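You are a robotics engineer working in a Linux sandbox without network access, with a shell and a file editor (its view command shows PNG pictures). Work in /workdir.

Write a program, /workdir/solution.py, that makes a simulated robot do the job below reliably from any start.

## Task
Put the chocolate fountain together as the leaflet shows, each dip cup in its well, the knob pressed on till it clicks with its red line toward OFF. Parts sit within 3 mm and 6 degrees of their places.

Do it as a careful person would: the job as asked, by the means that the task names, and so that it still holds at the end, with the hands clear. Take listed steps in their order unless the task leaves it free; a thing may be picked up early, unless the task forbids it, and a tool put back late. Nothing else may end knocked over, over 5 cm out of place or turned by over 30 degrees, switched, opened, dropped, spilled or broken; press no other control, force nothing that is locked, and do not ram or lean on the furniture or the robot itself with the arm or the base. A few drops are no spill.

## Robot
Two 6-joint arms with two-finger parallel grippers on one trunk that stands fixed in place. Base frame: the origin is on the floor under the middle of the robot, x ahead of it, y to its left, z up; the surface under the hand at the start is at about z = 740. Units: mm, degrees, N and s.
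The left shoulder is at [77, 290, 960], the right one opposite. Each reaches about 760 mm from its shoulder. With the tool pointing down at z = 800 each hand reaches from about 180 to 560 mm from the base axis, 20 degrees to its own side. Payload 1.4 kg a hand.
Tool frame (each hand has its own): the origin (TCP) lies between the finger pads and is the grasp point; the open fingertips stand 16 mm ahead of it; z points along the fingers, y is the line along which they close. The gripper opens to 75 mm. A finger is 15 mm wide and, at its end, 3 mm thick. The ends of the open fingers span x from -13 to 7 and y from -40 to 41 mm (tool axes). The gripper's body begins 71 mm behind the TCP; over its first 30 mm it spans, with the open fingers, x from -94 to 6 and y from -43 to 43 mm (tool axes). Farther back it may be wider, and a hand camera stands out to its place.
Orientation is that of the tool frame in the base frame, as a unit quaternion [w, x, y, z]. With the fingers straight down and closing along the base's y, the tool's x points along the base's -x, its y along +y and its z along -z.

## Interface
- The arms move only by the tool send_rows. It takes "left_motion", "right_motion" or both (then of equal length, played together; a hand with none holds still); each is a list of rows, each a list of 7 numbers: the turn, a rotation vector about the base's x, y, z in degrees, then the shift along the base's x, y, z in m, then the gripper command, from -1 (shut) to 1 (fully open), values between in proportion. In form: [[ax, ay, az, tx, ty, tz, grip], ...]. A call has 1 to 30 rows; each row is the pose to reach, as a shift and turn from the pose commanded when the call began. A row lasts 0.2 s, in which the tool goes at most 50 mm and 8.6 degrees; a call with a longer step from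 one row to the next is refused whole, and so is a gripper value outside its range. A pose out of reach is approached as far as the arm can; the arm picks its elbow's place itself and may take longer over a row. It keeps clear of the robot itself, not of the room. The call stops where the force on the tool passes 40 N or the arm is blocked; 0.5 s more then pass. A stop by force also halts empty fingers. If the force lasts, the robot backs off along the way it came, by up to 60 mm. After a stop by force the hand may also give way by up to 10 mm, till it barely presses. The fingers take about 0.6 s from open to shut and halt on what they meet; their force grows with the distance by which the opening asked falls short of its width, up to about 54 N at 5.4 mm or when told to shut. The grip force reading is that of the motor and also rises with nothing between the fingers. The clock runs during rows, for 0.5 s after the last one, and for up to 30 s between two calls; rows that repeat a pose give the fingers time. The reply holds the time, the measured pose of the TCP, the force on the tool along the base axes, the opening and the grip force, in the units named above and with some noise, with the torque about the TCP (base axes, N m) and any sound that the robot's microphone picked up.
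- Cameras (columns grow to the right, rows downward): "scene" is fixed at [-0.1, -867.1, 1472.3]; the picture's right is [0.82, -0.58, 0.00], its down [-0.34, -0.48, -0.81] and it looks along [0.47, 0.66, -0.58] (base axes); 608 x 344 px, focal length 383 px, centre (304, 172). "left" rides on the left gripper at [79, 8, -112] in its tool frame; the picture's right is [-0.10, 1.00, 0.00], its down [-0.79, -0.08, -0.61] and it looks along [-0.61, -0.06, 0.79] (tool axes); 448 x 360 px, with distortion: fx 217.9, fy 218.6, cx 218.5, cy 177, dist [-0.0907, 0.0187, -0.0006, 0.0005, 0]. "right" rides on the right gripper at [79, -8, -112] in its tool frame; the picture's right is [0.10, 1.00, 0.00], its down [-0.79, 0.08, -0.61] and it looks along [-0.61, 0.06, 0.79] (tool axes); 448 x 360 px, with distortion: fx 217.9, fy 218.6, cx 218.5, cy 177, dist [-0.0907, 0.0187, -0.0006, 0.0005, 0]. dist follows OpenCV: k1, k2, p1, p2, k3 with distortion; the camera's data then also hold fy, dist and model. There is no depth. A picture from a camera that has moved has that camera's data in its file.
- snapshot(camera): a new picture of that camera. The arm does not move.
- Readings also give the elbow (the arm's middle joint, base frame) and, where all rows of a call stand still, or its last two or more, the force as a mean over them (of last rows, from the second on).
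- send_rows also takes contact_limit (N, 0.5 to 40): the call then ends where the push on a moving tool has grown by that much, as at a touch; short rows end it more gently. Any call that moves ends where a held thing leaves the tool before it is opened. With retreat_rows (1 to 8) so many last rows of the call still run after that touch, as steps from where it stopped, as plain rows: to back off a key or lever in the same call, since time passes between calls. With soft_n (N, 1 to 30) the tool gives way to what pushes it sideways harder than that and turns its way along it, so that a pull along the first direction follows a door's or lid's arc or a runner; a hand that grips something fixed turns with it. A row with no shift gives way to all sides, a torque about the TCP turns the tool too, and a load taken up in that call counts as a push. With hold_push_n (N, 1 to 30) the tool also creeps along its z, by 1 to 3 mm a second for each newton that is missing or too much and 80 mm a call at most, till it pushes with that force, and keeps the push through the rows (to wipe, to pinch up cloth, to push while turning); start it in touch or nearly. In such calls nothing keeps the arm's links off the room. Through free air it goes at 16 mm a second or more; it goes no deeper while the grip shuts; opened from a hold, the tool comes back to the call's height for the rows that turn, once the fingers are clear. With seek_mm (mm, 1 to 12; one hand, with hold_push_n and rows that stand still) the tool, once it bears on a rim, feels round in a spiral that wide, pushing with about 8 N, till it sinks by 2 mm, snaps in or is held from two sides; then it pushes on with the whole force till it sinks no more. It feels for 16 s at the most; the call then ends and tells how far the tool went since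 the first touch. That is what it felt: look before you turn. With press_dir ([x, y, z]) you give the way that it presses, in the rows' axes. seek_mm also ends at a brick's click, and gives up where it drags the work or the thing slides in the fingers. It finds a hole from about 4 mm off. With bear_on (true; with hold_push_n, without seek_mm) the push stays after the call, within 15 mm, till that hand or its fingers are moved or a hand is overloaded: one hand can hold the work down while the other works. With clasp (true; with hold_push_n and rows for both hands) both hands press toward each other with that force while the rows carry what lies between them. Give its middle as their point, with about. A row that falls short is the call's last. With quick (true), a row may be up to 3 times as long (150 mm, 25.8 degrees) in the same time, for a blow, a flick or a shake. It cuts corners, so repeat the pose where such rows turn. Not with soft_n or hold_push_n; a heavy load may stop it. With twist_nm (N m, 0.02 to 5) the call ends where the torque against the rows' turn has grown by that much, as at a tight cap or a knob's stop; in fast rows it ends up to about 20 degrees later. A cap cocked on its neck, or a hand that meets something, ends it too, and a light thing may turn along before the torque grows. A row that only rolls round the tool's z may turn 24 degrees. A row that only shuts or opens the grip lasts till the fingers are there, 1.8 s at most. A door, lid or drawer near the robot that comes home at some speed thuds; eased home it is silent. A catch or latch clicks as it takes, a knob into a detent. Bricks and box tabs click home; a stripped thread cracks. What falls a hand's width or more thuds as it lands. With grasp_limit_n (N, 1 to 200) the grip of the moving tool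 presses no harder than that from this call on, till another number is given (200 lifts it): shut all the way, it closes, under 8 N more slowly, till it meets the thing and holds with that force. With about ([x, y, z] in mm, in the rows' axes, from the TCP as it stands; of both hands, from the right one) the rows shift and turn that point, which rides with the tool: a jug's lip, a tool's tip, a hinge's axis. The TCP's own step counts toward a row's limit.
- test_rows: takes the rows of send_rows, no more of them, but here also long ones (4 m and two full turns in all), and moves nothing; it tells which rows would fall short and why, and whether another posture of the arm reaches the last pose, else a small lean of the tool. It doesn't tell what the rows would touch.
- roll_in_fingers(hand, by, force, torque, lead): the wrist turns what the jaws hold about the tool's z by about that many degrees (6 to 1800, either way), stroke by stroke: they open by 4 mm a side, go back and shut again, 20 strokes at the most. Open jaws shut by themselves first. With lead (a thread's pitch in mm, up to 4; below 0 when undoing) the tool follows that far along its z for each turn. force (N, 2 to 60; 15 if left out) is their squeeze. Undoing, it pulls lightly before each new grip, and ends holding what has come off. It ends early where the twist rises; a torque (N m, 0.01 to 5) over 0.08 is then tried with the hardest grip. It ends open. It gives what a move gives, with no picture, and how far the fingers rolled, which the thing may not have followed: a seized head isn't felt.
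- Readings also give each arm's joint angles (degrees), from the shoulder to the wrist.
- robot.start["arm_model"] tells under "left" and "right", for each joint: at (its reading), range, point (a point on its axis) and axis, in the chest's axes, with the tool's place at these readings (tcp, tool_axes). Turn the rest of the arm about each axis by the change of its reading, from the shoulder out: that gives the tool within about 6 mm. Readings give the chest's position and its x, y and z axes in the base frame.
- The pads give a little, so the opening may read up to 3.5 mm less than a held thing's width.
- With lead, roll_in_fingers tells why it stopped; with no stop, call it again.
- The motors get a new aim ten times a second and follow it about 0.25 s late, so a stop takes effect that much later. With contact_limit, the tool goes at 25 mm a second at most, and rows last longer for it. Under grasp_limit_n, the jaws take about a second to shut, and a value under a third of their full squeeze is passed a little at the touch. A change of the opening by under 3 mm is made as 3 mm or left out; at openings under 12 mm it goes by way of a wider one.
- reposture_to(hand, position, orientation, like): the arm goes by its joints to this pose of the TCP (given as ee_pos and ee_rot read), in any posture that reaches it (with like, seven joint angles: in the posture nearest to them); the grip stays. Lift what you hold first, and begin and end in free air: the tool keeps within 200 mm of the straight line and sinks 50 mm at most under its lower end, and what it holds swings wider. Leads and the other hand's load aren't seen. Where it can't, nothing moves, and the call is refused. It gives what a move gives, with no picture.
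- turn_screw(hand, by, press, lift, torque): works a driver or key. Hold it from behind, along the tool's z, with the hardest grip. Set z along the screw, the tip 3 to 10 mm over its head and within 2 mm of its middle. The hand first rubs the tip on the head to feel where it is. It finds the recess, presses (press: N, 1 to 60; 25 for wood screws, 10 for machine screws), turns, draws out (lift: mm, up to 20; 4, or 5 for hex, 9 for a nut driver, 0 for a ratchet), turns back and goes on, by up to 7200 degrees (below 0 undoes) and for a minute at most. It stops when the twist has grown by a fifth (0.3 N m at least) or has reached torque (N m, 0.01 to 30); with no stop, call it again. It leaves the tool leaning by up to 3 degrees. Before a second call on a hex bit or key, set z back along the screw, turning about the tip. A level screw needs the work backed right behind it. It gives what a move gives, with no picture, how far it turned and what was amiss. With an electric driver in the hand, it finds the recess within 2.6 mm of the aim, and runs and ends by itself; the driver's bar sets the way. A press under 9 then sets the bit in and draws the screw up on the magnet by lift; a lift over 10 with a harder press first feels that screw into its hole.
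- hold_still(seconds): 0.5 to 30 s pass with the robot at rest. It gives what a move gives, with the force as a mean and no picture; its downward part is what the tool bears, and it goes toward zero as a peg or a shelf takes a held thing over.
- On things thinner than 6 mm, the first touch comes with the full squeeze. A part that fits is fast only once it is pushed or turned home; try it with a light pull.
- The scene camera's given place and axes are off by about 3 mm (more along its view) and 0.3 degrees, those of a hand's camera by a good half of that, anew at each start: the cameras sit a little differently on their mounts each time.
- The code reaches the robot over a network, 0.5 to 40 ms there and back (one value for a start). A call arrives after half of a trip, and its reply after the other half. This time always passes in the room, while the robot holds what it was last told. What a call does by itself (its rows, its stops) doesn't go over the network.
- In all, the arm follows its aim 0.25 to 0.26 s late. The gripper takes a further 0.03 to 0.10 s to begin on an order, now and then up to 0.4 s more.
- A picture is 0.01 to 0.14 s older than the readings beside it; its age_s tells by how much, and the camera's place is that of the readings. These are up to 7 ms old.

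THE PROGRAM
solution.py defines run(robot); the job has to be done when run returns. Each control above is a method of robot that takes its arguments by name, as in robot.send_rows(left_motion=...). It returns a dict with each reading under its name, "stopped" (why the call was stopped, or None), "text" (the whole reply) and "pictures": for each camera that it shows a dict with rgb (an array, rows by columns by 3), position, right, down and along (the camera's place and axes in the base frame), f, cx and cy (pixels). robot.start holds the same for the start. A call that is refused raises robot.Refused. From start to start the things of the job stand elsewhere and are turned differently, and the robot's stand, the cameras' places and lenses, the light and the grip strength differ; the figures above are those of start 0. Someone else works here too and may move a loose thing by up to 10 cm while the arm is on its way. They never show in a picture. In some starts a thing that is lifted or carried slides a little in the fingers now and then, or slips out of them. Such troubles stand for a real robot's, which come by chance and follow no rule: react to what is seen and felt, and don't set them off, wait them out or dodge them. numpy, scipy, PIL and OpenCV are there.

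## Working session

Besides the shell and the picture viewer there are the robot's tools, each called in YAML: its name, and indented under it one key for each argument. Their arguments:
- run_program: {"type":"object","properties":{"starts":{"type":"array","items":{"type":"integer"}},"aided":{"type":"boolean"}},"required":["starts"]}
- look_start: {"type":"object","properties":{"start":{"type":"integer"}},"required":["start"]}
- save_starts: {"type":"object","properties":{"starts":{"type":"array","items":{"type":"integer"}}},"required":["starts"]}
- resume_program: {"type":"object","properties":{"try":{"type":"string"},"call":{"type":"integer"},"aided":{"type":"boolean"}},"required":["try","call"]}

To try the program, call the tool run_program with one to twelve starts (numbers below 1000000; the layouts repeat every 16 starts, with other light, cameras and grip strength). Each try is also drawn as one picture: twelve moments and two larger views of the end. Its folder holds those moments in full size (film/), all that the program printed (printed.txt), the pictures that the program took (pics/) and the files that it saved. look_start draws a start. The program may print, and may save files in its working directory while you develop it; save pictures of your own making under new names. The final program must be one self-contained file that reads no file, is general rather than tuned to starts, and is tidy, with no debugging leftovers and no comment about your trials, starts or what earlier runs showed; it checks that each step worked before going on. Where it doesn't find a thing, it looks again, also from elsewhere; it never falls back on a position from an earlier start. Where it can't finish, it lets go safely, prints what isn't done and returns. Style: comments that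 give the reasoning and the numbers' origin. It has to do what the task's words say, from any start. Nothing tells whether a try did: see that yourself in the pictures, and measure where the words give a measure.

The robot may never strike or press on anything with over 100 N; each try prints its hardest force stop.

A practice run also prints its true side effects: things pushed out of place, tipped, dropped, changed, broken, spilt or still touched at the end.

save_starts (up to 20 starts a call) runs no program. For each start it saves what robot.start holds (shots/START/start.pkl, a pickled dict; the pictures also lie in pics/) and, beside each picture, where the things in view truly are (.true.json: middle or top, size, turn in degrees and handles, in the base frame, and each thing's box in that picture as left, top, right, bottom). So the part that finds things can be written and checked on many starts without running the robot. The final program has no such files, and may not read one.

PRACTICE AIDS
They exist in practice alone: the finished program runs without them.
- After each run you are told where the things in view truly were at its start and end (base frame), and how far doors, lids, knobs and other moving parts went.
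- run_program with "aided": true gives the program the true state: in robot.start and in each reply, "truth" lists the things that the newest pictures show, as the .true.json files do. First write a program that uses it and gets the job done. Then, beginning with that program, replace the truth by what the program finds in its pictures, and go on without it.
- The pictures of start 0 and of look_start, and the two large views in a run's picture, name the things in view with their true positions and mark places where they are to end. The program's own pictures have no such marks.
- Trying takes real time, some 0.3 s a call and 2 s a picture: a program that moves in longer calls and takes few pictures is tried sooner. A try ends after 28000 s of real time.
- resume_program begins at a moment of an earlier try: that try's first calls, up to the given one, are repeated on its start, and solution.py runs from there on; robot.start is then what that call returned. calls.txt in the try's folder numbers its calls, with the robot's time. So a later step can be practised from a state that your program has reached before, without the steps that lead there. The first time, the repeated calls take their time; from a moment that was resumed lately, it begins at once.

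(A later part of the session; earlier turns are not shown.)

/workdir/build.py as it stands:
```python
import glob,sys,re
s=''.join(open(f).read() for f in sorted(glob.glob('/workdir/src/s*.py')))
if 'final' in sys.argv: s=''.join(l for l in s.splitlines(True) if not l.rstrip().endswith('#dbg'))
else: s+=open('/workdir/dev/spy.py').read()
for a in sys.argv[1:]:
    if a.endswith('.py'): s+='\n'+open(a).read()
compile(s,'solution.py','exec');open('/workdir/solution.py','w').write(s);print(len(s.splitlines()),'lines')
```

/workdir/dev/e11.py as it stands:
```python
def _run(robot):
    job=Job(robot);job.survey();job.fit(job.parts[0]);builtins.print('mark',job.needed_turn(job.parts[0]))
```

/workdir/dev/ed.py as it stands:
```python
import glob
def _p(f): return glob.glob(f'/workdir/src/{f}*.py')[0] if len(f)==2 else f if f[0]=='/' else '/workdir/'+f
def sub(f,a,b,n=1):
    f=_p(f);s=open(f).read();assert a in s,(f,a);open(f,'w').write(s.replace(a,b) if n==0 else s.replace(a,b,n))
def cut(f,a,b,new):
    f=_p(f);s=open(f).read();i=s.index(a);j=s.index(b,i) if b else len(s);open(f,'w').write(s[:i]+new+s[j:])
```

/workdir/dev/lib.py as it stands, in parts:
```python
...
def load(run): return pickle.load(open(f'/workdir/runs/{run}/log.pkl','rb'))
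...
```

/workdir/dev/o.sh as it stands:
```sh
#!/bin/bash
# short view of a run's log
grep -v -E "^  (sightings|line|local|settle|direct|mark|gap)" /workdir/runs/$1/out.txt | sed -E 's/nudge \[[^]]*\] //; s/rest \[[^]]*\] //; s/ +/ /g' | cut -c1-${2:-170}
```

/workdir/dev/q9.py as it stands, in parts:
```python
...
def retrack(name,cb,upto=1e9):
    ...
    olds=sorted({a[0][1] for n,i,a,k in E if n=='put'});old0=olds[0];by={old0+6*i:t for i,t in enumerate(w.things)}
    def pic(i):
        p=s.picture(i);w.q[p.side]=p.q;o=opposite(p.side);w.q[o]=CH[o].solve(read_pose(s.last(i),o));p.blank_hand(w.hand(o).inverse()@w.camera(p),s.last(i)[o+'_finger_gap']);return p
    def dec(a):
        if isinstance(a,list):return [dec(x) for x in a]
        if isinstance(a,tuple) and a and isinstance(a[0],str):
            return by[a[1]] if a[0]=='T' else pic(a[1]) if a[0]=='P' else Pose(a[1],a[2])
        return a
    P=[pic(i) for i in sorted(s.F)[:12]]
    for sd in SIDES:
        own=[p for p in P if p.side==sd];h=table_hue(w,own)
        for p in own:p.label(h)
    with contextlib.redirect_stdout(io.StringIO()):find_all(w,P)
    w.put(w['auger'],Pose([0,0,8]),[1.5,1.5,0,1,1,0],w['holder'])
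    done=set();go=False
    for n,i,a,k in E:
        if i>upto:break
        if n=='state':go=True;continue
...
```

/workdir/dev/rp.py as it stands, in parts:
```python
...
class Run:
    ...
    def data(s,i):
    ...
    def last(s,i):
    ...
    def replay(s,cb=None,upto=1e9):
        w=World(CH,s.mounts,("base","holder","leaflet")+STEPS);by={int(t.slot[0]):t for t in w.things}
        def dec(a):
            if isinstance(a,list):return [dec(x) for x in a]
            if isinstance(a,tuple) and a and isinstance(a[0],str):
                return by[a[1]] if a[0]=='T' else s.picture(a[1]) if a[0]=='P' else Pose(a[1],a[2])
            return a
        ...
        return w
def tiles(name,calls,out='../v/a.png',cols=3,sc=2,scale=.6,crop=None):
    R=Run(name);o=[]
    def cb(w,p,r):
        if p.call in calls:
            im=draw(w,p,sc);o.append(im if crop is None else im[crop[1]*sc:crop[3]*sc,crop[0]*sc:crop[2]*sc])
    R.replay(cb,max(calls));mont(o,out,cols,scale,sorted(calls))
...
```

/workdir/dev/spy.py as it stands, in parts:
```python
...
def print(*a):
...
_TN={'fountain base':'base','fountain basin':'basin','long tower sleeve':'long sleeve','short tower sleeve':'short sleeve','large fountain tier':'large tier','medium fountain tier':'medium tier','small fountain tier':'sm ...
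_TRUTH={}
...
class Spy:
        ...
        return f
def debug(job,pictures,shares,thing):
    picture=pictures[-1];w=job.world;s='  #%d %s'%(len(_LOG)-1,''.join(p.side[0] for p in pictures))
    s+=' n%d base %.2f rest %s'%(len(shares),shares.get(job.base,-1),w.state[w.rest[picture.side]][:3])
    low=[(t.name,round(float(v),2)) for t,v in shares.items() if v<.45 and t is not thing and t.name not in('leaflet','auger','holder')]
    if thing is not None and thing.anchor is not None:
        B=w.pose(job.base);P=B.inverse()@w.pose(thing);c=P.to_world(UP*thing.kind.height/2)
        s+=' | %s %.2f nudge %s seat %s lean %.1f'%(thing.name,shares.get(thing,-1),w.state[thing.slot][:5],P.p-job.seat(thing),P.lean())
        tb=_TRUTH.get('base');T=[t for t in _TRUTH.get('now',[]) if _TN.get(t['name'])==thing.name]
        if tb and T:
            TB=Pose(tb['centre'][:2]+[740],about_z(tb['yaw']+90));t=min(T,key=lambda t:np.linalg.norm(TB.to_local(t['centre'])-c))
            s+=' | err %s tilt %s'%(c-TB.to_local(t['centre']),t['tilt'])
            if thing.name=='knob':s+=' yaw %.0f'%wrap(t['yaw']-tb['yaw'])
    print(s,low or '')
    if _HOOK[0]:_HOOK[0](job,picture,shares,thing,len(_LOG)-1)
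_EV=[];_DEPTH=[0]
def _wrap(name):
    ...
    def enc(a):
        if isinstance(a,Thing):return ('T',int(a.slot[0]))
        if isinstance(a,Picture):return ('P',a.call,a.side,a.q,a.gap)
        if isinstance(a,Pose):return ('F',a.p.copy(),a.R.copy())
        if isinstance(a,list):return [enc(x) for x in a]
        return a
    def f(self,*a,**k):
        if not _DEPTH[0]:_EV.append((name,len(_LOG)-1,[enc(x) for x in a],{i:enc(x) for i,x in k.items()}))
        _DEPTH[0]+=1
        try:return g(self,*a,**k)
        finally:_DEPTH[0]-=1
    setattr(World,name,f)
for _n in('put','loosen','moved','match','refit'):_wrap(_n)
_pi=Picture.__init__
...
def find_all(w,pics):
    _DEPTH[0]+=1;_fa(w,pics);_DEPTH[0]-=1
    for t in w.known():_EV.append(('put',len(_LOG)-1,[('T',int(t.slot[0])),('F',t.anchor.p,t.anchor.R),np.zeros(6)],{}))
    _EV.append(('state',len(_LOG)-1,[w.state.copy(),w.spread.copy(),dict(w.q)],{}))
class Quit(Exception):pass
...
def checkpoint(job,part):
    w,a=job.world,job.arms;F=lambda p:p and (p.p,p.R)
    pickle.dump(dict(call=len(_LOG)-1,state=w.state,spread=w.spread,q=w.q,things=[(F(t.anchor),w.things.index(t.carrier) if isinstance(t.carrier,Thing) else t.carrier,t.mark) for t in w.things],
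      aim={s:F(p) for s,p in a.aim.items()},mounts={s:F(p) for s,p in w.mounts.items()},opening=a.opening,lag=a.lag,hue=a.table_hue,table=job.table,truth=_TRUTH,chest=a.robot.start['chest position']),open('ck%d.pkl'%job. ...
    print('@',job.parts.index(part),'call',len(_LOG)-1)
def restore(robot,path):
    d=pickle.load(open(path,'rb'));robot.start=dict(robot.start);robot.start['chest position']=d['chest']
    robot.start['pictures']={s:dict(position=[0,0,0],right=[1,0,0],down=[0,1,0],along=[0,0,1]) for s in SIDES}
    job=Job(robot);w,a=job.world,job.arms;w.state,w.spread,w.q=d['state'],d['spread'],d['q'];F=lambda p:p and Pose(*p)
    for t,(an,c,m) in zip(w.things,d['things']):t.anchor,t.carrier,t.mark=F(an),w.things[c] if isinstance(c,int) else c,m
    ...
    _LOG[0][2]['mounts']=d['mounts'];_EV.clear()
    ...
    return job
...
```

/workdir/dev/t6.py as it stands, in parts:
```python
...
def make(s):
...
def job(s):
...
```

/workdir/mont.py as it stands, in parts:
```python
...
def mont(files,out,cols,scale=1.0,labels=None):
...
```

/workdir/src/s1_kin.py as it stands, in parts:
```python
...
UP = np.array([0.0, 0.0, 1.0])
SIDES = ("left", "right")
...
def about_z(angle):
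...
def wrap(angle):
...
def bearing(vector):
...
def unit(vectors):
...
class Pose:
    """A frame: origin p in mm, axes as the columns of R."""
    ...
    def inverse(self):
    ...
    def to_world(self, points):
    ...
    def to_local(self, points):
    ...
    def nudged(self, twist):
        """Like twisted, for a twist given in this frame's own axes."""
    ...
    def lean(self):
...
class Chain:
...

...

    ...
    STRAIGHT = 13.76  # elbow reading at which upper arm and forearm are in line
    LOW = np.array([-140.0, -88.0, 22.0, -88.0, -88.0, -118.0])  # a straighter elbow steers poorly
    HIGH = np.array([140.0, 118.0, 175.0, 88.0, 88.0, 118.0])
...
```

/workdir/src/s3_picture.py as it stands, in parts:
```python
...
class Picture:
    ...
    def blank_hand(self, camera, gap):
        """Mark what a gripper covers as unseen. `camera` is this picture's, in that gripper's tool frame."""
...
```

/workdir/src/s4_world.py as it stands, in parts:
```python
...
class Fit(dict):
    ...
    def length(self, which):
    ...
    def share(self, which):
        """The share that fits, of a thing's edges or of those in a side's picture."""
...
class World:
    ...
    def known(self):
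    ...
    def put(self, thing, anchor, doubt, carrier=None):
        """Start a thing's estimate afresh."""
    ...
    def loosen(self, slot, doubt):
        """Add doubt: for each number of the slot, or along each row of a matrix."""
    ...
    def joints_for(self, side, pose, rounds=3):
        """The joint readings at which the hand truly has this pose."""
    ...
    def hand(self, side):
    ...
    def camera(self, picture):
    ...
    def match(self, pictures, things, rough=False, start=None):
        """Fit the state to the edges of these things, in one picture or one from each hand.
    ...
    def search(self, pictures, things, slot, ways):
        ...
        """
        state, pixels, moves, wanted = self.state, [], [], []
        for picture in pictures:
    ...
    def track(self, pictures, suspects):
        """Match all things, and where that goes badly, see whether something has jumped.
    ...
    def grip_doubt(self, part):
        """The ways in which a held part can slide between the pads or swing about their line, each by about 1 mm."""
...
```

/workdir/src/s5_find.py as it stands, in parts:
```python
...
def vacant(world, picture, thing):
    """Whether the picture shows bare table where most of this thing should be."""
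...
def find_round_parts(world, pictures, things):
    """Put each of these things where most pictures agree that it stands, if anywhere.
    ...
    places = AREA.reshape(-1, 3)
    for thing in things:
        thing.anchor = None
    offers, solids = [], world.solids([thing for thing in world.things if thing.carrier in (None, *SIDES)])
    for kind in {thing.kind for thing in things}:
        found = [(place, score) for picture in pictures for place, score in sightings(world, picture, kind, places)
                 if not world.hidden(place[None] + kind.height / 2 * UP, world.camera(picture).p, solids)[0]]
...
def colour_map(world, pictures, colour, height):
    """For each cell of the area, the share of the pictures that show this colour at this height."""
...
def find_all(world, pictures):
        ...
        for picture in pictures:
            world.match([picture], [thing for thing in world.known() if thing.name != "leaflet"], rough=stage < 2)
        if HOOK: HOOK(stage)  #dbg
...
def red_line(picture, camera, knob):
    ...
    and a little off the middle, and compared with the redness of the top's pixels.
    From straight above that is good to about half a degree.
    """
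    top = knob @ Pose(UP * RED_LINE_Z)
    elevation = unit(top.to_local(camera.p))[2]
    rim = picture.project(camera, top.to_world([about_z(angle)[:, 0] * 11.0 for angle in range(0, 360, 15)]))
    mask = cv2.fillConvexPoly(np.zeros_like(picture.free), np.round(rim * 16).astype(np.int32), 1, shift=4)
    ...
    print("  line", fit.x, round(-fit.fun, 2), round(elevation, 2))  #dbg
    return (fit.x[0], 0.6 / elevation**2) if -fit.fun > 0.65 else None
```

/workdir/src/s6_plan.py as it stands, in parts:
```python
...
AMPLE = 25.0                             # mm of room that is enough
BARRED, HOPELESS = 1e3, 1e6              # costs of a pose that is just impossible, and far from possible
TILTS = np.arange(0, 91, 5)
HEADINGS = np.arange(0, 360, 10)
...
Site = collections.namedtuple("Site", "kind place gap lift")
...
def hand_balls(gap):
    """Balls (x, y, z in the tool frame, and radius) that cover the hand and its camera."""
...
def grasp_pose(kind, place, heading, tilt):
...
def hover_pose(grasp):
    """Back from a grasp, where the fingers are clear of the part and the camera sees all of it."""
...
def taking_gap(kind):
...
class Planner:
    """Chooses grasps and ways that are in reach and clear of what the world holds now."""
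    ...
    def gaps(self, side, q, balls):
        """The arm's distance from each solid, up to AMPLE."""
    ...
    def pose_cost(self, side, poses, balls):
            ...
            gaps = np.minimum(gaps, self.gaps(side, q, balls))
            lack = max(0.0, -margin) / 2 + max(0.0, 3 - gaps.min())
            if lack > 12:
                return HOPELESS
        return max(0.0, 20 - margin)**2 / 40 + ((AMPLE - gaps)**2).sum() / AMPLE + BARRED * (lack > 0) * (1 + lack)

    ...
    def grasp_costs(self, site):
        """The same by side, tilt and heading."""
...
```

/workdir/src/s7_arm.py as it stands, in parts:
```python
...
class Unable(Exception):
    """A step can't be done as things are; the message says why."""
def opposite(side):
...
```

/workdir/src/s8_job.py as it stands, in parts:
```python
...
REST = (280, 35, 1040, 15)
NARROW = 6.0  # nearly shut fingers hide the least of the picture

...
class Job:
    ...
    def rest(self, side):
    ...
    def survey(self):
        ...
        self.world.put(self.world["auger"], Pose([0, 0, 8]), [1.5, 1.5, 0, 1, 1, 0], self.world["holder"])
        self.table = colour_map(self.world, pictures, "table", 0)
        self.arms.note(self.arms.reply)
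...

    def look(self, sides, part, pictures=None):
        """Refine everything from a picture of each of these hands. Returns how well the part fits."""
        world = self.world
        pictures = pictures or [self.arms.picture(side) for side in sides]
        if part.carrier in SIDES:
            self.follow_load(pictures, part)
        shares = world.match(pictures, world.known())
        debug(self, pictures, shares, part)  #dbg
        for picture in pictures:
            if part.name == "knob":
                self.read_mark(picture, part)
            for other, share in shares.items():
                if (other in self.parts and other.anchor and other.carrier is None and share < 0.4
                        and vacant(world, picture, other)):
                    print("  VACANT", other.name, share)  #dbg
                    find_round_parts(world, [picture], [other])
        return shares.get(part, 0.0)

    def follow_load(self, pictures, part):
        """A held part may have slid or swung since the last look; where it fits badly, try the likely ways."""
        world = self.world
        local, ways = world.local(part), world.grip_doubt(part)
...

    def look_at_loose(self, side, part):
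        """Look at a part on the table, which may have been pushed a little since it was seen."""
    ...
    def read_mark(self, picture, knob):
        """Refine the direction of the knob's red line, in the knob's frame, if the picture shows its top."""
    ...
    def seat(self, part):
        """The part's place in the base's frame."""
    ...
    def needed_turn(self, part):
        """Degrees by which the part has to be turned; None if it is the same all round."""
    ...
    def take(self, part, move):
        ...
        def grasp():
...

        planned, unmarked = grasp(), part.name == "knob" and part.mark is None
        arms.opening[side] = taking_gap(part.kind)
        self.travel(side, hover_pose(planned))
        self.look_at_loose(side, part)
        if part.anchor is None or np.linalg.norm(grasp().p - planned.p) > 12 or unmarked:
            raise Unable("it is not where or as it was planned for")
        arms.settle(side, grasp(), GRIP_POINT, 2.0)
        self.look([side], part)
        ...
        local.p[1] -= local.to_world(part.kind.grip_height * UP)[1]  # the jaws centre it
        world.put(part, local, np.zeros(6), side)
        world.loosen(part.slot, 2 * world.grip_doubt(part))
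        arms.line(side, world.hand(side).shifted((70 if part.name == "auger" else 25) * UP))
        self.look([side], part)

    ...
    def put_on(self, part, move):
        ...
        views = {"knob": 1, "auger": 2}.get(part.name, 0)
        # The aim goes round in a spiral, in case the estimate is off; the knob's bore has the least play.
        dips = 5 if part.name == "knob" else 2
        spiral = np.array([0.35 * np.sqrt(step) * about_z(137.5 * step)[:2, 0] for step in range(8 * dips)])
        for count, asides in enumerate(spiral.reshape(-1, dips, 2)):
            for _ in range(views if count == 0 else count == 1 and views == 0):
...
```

```bash
cd /workdir/dev; cat > p4.py <<'E'
from ed import *
sub('s5','''            world.match([picture], [thing for thing in world.known() if thing.name != "leaflet"], rough=stage < 2)''','''            world.match([picture], world.known(), rough=stage < 2)''')
sub('s4','''        for thing in things:
            pose = self.pose(thing)
            lines''','''        for thing in things:
            if thing.name == "leaflet":  # its print has too many false edges; it is only kept clear of
                continue
            pose = self.pose(thing)
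            lines''')
sub('s4','state, pixels, moves, wanted = self.state, [], [], []','state, pixels = self.state, []')
cut('s8','    def look(self','    def look_at_loose','''    def look(self, sides, part, pictures=None):
        """Refine everything from a picture of each of these hands. Returns how well the part fits."""
        world = self.world
        pictures = pictures or [self.arms.picture(side) for side in sides]
        suspects = [*((side, ARM_JUMPS) for side in sides), (self.base, BASE_JUMPS)]
        if part.carrier in SIDES:  # it may have slid or swung since the last look
            world.loosen(part.slot, 0.5 * world.grip_doubt(part))
            suspects.append((part, 4 * world.grip_doubt(part)))
        fit = world.track(pictures, suspects)
        debug(self, pictures, fit, part)  #dbg
        for picture in pictures:
            if part.name == "knob":
                self.read_mark(picture, part)
            for other in self.parts:
                if (other.anchor and other.carrier is None and fit.length(other) and fit.share(other) < 0.4
                        and vacant(world, picture, other)):
                    print("  VACANT", other.name, fit.share(other))  #dbg
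                    find_round_parts(world, [picture], [other])
        return fit.share(part)

''')
sub('s8','''NARROW = 6.0''','''# By about so much (mm, degrees) an arm errs anew in a posture far from those seen, and the light base is nudged.
ARM_JUMPS = np.diag([3.0, 3.0, 3.0, 1.0, 1.0, 1.0])
BASE_JUMPS = np.diag([4.0, 4.0, 0.0, 0.0, 0.0, 1.5])[[0, 1, 5]]
NARROW = 6.0''')
sub('s8','''        # The aim goes round in a spiral, in case the estimate is off; the knob's bore has the least play.
        dips = 5 if part.name == "knob" else 2
        spiral = np.array([0.35 * np.sqrt(step) * about_z(137.5 * step)[:2, 0] for step in range(8 * dips)])
        for count, asides in enumerate(spiral.reshape(-1, dips, 2)):''','''        # The aim goes round in a spiral, in case the estimate is off. That is drawn out along the camera's
        # line of sight, where the estimate is worst, and finest for the knob, whose bore has the least play.
        dips = 8 if part.name == "knob" else 2
        stretch = about_z(bearing(sight))[:2, :2] * [5.0, 2.2]
        spiral = np.array([stretch @ about_z(137.5 * step)[:2, 0] * np.sqrt(step / (10 * dips)) for step in range(10 * dips)])
        for count, asides in enumerate(spiral.reshape(-1, dips, 2)):''')
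cut('dev/spy.py','def debug(','_EV=[]','''def debug(job,pictures,fit,thing):
    picture=pictures[-1];w=job.world;s='  #%d %s'%(len(_LOG)-1,' '.join('%s%.2f'%(p.side[0],fit.share(p.side)) for p in pictures))
    s+=' base %.2f rest %s'%(fit.share(job.base),w.state[w.rest[picture.side]][:3])
    low=[(t.name,round(float(fit.share(t)),2)) for t in w.known() if fit.length(t)>15 and fit.share(t)<.35 and t is not thing and t.name not in('auger','holder')]
    if thing is not None and thing.anchor is not None:
        B=w.pose(job.base);P=B.inverse()@w.pose(thing);c=P.to_world(UP*thing.kind.height/2)
        s+=' | %s %.2f/%.0f nudge %s seat %s lean %.1f'%(thing.name[:6],fit.share(thing),fit.length(thing),w.state[thing.slot][:5],P.p-job.seat(thing),P.lean())
        tb=_TRUTH.get('base');T=[t for t in _TRUTH.get('now',[]) if _TN.get(t['name'])==thing.name]
        if tb and T:
            TB=Pose(tb['centre'][:2]+[740],about_z(tb['yaw']+90))@Pose([1,0,0]);t=min(T,key=lambda t:np.linalg.norm(TB.to_local(t['centre'])-c))
            s+=' | err %s tilt %s'%(c-TB.to_local(t['centre']),t['tilt'])
            if thing.name=='knob':s+=' yaw %.0f'%wrap(t['yaw']-tb['yaw'])
    print(s,low or '')
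''')
sub('dev/spy.py',"for _n in('put','loosen','moved','match','refit')","for _n in('put','loosen','match','refit','track')")
sub('dev/spy.py',"        if isinstance(a,list):return [enc(x) for x in a]\n","        if isinstance(a,list):return [enc(x) for x in a]\n        if isinstance(a,tuple):return ('U',[enc(x) for x in a])\n")
sub('dev/spy.py',"        if not _DEPTH[0]:_EV.append((name,len(_LOG)-1,[enc(x) for x in a],{i:enc(x) for i,x in k.items()}))","        if not _DEPTH[0]:_EV.append(('q',len(_LOG)-1,dict(self.q),{}));_EV.append((name,len(_LOG)-1,[enc(x) for x in a],{i:enc(x) for i,x in k.items()}))")
sub('dev/spy.py',"[w.state.copy(),w.spread.copy(),dict(w.q)]","[w.state.copy(),w.spread.copy(),dict(w.q),dict(w.looked)]",0)
sub('dev/spy.py',"q=w.q,things","q=w.q,looked=w.looked,things")
sub('dev/spy.py',"d['spread'],d['q'];","d['spread'],d['q'];w.looked=d.get('looked',dict(w.q));")
cut('dev/rp.py','        def dec(a):','def tiles','''        def pic(i):
            p=s.picture(i);o=opposite(p.side);p.blank_hand(w.hand(o).inverse()@w.camera(p),s.last(i)[o+'_finger_gap']);return p
        def dec(a):
            if isinstance(a,list):return [dec(x) for x in a]
            if isinstance(a,tuple) and a and isinstance(a[0],str):
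                return by[a[1]] if a[0]=='T' else pic(a[1]) if a[0]=='P' else tuple(dec(a[1])) if a[0]=='U' else Pose(a[1],a[2])
            return a
        for n,i,a,k in pickle.load(open(s.dir+'/events.pkl','rb')):
            if i>upto:break
            if n=='state':w.state,w.spread,w.q,w.looked=a[0].copy(),a[1].astype(float),dict(a[2]),dict(a[3]);continue
            if n=='q':w.q=dict(a);continue
            a=dec(a)
            with contextlib.redirect_stdout(io.StringIO()):r=getattr(w,n)(*a,**{x:dec(y) for x,y in k.items()})
            for p in a[0] if n=='track' and cb else ():cb(w,p,r)
        return w
''')
sub('dev/o.sh','sightings|line|local|settle|direct|mark|gap','sightings|line|local|settle|direct|mark|gap|jump')
E
python3 p4.py; cat > q12.py <<'E'
from t6 import *
j=make(18);w=j.world;k=w['knob'];print(w.pose(k).p,[t.name for t in w.things if t.anchor is None])
w.put(w['leaflet'],Pose([719,-10,740]),np.zeros(6))
pl=Planner(w,[k]);here=Site(k.kind,w.pose(k).p,taking_gap(k.kind),25);c=pl.grasp_costs(here)
for i in np.argsort(c.ravel())[:6]:
    s,t,h=np.unravel_index(i,c.shape);g=grasp_pose(k.kind,here.place,HEADINGS[h],TILTS[t]);sd=SIDES[s]
    print(sd,TILTS[t],HEADINGS[h],round(c.ravel()[i]),[(w.joints_for(sd,p).round(),pl.gaps(sd,w.joints_for(sd,p),hand_balls(42)).min().round(1)) for p in (g,hover_pose(g))])
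E
export OMP_NUM_THREADS=1 OPENBLAS_NUM_THREADS=1; python3 q12.py; grep -E "direct|plan" ../runs/022_start2/out.txt | head -4
```

```text
[675.  55. 740.] ['leaflet']
left 45 310 5846 [(array([-17.,  86.,  21.,  33., -22.,  24.]), np.float64(3.9)), (array([-15.,  61.,  52.,  28., -24.,  26.]), np.float64(25.0))]
left 45 320 10475 [(array([-19.,  78.,  37.,  22., -15.,  15.]), np.float64(-6.4)), (array([-17.,  57.,  61.,  20., -16.,  17.]), np.float64(25.0))]
left 85 40 1000000 [(array([-36., 113.,  -6.,   4.,  75., -20.]), np.float64(-23.1)), (array([-42.,  97.,  22.,   4.,  81., -32.]), np.float64(-28.6))]
left 85 60 1000000 [(array([ -37.,  144.,  -82.,  170.,   82., -143.]), np.float64(-39.7)), (array([ -42.,  147.,  -86.,  186.,   77., -157.]), np.float64(-45.8))]
left 85 70 1000000 [(array([ -36.,  150.,  -91.,  194.,   73., -163.]), np.float64(-54.3)), (array([ -41.,  152.,  -95.,  200.,   69., -167.]), np.float64(-57.1))]
left 85 80 1000000 [(array([ -35.,  153.,  -98.,  203.,   64., -170.]), np.float64(-61.0)), (array([ -39.,  155., -103.,  208.,   60., -171.]), np.float64(-57.2))]
  direct 85.9 take [  10391.5 1000000. ] leave [21.7 22.2]
  plan 85.9 left [ 45.3 313.7 361.2] None
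  UNABLE it is not where or as it was planned for
  direct 1000021.7 take [  11046.5 1000000. ] leave [21.8 22.3]
```

```bash
cd /workdir/dev; cat > p5.py <<'E'
from ed import *
sub('s1','LOW = np.array([-140.0, -88.0, 22.0,','LOW = np.array([-140.0, -88.0, 18.0,')
sub('s6','''            lack = max(0.0, -margin) / 2 + max(0.0, 3 - gaps.min())
            if lack > 12:
                return HOPELESS
        return max(0.0, 20 - margin)**2 / 40 + ((AMPLE - gaps)**2).sum() / AMPLE + BARRED * (lack > 0) * (1 + lack)''','''            lack = max(0.0, -margin) / 2 + max(0.0, -gaps.min())
            if lack > 12:
                return HOPELESS
        tight = np.maximum(0.0, 6 - np.r_[margin, gaps])
        return (max(0.0, 22 - margin)**2 / 45 + ((AMPLE - gaps)**2).sum() / AMPLE + 3 * tight @ tight
                + BARRED * (lack > 0) * (1 + lack))''')
sub('s5','''    elevation = unit(top.to_local(camera.p))[2]
''','''    elevation, distance = unit(top.to_local(camera.p))[2], np.linalg.norm(camera.p - top.p)
''')
sub('s5','0.6 / elevation**2) if','0.6 / elevation**2 * max(1.0, distance / 200)**2) if')
sub('s5','From straight above that','From 200 mm straight above that')
sub('s8','''        self.table = colour_map(''','''        for picture in pictures if self.world["knob"].anchor else ():
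            self.read_mark(picture, self.world["knob"])
        self.table = colour_map(''')
sub('s8','''        planned, unmarked = grasp(), part.name == "knob" and part.mark is None
''','''        planned, needed = grasp(), self.needed_turn(part)
''')
sub('s8','''        if part.anchor is None or np.linalg.norm(grasp().p - planned.p) > 12 or unmarked:
            raise Unable("it is not where or as it was planned for")
''','''        if part.anchor is None or np.linalg.norm(grasp().p - planned.p) > 12:
            raise Unable("it is not where it was seen")
        if part.name == "knob" and (needed is None or abs(wrap(self.needed_turn(part) - needed)) > 8):
            raise Unable("its red line was not seen, or not rightly")
''')
sub('s8','''        world.put(part, local, np.zeros(6), side)
        world.loosen(part.slot, 2 * world.grip_doubt(part))
''','''        world.put(part, local, np.zeros(6), side)
        world.loosen(part.slot, 1.5 * world.grip_doubt(part))
        part.mark = part.mark and (part.mark[0], np.hypot(part.mark[1], 1.0))  # the jaws may have turned it a little
''')
E
python3 p5.py; export OMP_NUM_THREADS=1 OPENBLAS_NUM_THREADS=1; python3 q12.py | head -3; cd ..; python3 build.py dev/e11.py
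```

```text
[675.  55. 740.] ['leaflet']
left 45 310 4254 [(array([-17.,  86.,  21.,  33., -22.,  24.]), np.float64(3.9)), (array([-15.,  61.,  52.,  28., -24.,  26.]), np.float64(25.0))]
left 45 320 7948 [(array([-19.,  78.,  37.,  22., -15.,  15.]), np.float64(-6.4)), (array([-17.,  57.,  61.,  20., -16.,  17.]), np.float64(25.0))]
1836 lines
```

run_program:
  starts: [2,6]
  aided: true

```text
start 2: the program ran to its end; ended at 150 s after 72 calls; force stops 0; side effects: none; picture: runs/023_start2/film.png
truly, at the start (base frame, mm): fountain base middle [525.0, 80.0, 777.0], turned -90.0 degrees; fountain basin middle [423.0, 385.0, 769.0], turned -85.0 degrees; long tower sleeve middle [553.0, 297.0, 762.0], turned -106.0 degrees; large fountain tier middle [617.0, 441.0, 756.0], turned 97.0 degrees; short tower sleeve middle [677.0, 203.0, 755.0], turned -1.0 degrees; medium fountain tier middle [383.0, -154.0, 756.0], turned 110.0 degrees; short tower sleeve middle [376.0, -14.0, 755.0], turned 134.0 degrees; small fountain tier middle [417.0, -274.0, 756.0], turned 92.0 degrees; fountain auger middle [558.0, -310.0, 864.0], turned -102.0 degrees; fountain crown middle [374.0, 210.0, 753.0], turned -58.0 degrees; pink dip cup middle [426.0, -403.0, 763.0], turned 83.0 degrees; teal dip cup middle [498.0, -172.0, 763.0], turned 85.0 degrees; yellow dip cup middle [551.0, -409.0, 763.0], turned -8.0 degrees; purple dip cup middle [662.0, -74.0, 763.0], turned 21.0 degrees; control knob middle [675.0, 55.0, 749.0], turned 46.0 degrees; auger holder middle [558.0, -310.0, 770.0], turned -102.0 degrees
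truly, at the end (base frame, mm): fountain base middle [525.0, 80.0, 777.0], turned -90.0 degrees; fountain basin middle [423.0, 385.0, 769.0], turned -85.0 degrees; long tower sleeve middle [553.0, 297.0, 762.0], turned -106.0 degrees; large fountain tier middle [617.0, 441.0, 756.0], turned 97.0 degrees; short tower sleeve middle [677.0, 203.0, 755.0], turned -1.0 degrees; medium fountain tier middle [383.0, -154.0, 756.0], turned 110.0 degrees; short tower sleeve middle [376.0, -14.0, 755.0], turned 134.0 degrees; small fountain tier middle [417.0, -274.0, 756.0], turned 92.0 degrees; fountain crown middle [374.0, 210.0, 753.0], turned -58.0 degrees; pink dip cup middle [426.0, -403.0, 763.0], turned 83.0 degrees; teal dip cup middle [498.0, -172.0, 763.0], turned 85.0 degrees; yellow dip cup middle [551.0, -409.0, 763.0], turned -8.0 degrees; purple dip cup middle [662.0, -74.0, 763.0], turned 21.0 degrees; control knob middle [459.0, 80.0, 775.0], turned -89.0 degrees; fountain leaflet middle [815.0, -10.0, 873.0], turned -90.0 degrees; auger holder middle [558.0, -310.0, 770.0], turned -102.0 degrees
mark 0.4190795530040532

start 6: the program ran to its end; ended at 82 s after 50 calls; force stops 0; side effects: none; picture: runs/023_start6/film.png
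truly, at the start (base frame, mm): fountain base middle [563.0, -4.0, 777.0], turned 91.0 degrees; fountain basin middle [493.0, 361.0, 769.0], turned 122.0 degrees; long tower sleeve middle [490.0, 210.0, 762.0], turned -94.0 degrees; large fountain tier middle [680.0, 279.0, 756.0], turned -180.0 degrees; short tower sleeve middle [424.0, 181.0, 755.0], turned 13.0 degrees; medium fountain tier middle [420.0, -258.0, 756.0], turned -90.0 degrees; short tower sleeve middle [424.0, -98.0, 755.0], turned 85.0 degrees; small fountain tier middle [461.0, -388.0, 756.0], turned -179.0 degrees; fountain auger middle [651.0, -392.0, 864.0], turned -88.0 degrees; fountain crown middle [349.0, 159.0, 753.0], turned -107.0 degrees; pink dip cup middle [561.0, -387.0, 763.0], turned -82.0 degrees; teal dip cup middle [456.0, -505.0, 763.0], turned -2.0 degrees; yellow dip cup middle [522.0, -267.0, 763.0], turned -126.0 degrees; purple dip cup middle [618.0, -229.0, 763.0], turned 104.0 degrees; control knob middle [389.0, -154.0, 749.0], turned -4.0 degrees; auger holder middle [651.0, -392.0, 770.0], turned -88.0 degrees
truly, at the end (base frame, mm): fountain base middle [563.0, -4.0, 777.0], turned 91.0 degrees; fountain basin middle [493.0, 361.0, 769.0], turned 122.0 degrees; long tower sleeve middle [490.0, 210.0, 762.0], turned -94.0 degrees; large fountain tier middle [680.0, 279.0, 756.0], turned -180.0 degrees; short tower sleeve middle [424.0, 181.0, 755.0], turned 13.0 degrees; medium fountain tier middle [420.0, -258.0, 756.0], turned -90.0 degrees; small fountain tier middle [461.0, -388.0, 756.0], turned -179.0 degrees; fountain auger middle [651.0, -392.0, 864.0], turned -88.0 degrees; fountain crown middle [349.0, 159.0, 753.0], turned -107.0 degrees; pink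 dip cup middle [561.0, -387.0, 763.0], turned -82.0 degrees; teal dip cup middle [456.0, -505.0, 763.0], turned -2.0 degrees; yellow dip cup middle [522.0, -267.0, 763.0], turned -126.0 degrees; purple dip cup middle [618.0, -229.0, 763.0], turned 104.0 degrees; control knob middle [629.0, -2.0, 775.0], turned 92.0 degrees; fountain leaflet middle [795.0, -45.0, 873.0], turned -85.0 degrees; auger holder middle [651.0, -392.0, 770.0], turned -88.0 degrees
mark 0.7733143050102882
```

```bash
cd /workdir/dev; sed -n '/^@ 12/,$p' ../runs/020_start3/out.txt | grep -E "plan|watch|#|down|local|gap" | sed -E 's/nudge \[[^]]*\] //; s/rest \[[^]]*\] //; s/ +/ /g' | cut -c1-150 | head -24; python3 - <<'E'
from rp import *
R=Run('020_start3');I=[i for i in R.F if i>405][:12];print([(i,R.L[i][1]['camera']) for i in I])
mont([cv2.resize(R.data(i)[1]['rgb'][::-1,::-1,::-1],None,fx=1.2,fy=1.2,interpolation=cv2.INTER_CUBIC) for i in (I[0],I[1],I[3],I[4],I[5],I[6])],'../v/a.png',3,1,[I[0],I[1],I[3],I[4],I[5],I[6]])
E
```

```text
 plan 19.6 right [89.6 1.8 39.6] None
 #407 r n2 base -1.00 | auger 0.56 seat [ 148.7 -348. -56. ] lean 0.2 | err [ 1.4 -0.2 0.5] tilt 0 
 #409 r n2 base -1.00 | auger 0.49 seat [ 148.8 -348.1 -56. ] lean 0.3 | err [ 1.4 -0.2 0.5] tilt 0 
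 gap 10.6 54.2
 local [ 0.1 0.1 -0.1] [-1. -0. -0.]
 #414 r n2 base -1.00 | auger 0.84 seat [ 143. -348.8 6.2] lean 3.4 | err [-8.8 -0.1 -0.5] tilt 1 
 #416 r n1 base -1.00 | auger 0.66 seat [ -0.4 -0.5 225.2] lean 0.4 | err [-9.1 -5.5 -0.3] tilt 4 
 watch 13.343719679813034 [ 516.6 158.6 1081.7] [ 0.6 -0.1 -0.8]
 #418 l n6 base -1.00 | auger 0.35 seat [ 1.2 1.8 224.7] lean 0.9 | err [-8.1 -3.9 -0.8] tilt 4 
 #420 l n6 base -1.00 | auger 0.37 seat [ 0.2 0.3 211.7] lean 0.8 | err [-7.6 -5.1 0.2] tilt 6 
 #422 l n6 base -1.00 | auger 0.32 seat [ -0.6 0.8 217.3] lean 0.1 | err [-8.6 -4.3 -0.2] tilt 5 
 #424 l n6 base -1.00 | auger 0.32 seat [ 0.3 -1.5 199.5] lean 0.4 | err [-7.1 -6.4 -1. ] tilt 5 
 down 200.0 [ 0.2 -1.5 199.5] [1.9, 2.2, 4.3]
 #426 l n6 base -1.00 | auger 0.30 seat [ -0.7 -1.5 176.3] lean 0.5 | err [-8.1 -5.2 -0.2] tilt 5 
 down 177.0 [ -0.7 -1.4 176.3] [1.7, 2.1, 1.3]
 #428 l n6 base -1.00 | auger 0.34 seat [ -0.5 -2.6 142.7] lean 0.3 | err [-7.3 -6.5 -0.8] tilt 5 
 down 142.0 [ -0.6 -2.6 142.7] [3.3, 3.2, 1.6]
 #430 l n7 base -1.00 | auger 0.31 seat [-0.6 -1.9 92.5] lean 0.2 | err [-8.7 -5. -1. ] tilt 5 [('short sleeve', 0.33), ('small tier', 0.39)]
 down 92.0 [-0.7 -1.9 92.5] [0.2, -0.1, 0.3]
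 #432 l n6 base -1.00 | auger 0.23 seat [-1.1 -2. 40.2] lean 0.1 | err [-8.2 -6.1 -1.3] tilt 5 [('medium tier', 0.14), ('short sleeve', 0.22), ('small
 down 40 [-1.2 -2. 40.2] [0.7, 0.1, 1.3]
 #434 l n6 base -1.00 | auger 0.19 seat [ 7.9 7. 11. ] lean 2.5 | err [-3.1 -1.8 -2.6] tilt 5 [('medium tier', 0.19), ('short sleeve', 0.22), ('small 
 down -8 [ 8.2 6.6 11. ] [-1.5, -1.1, 2.2]
 #436 l n6 base -1.00 | auger 0.32 seat [ 1.1 -1.8 216.6] lean 0.2 | err [-7.1 -5.9 -0.9] tilt 5 
[(407, 'right'), (409, 'right'), (414, 'right'), (416, 'right'), (418, 'left'), (420, 'left'), (422, 'left'), (424, 'left'), (426, 'left'), (428, 'left'), (430, 'left'), (432, 'left')]
```

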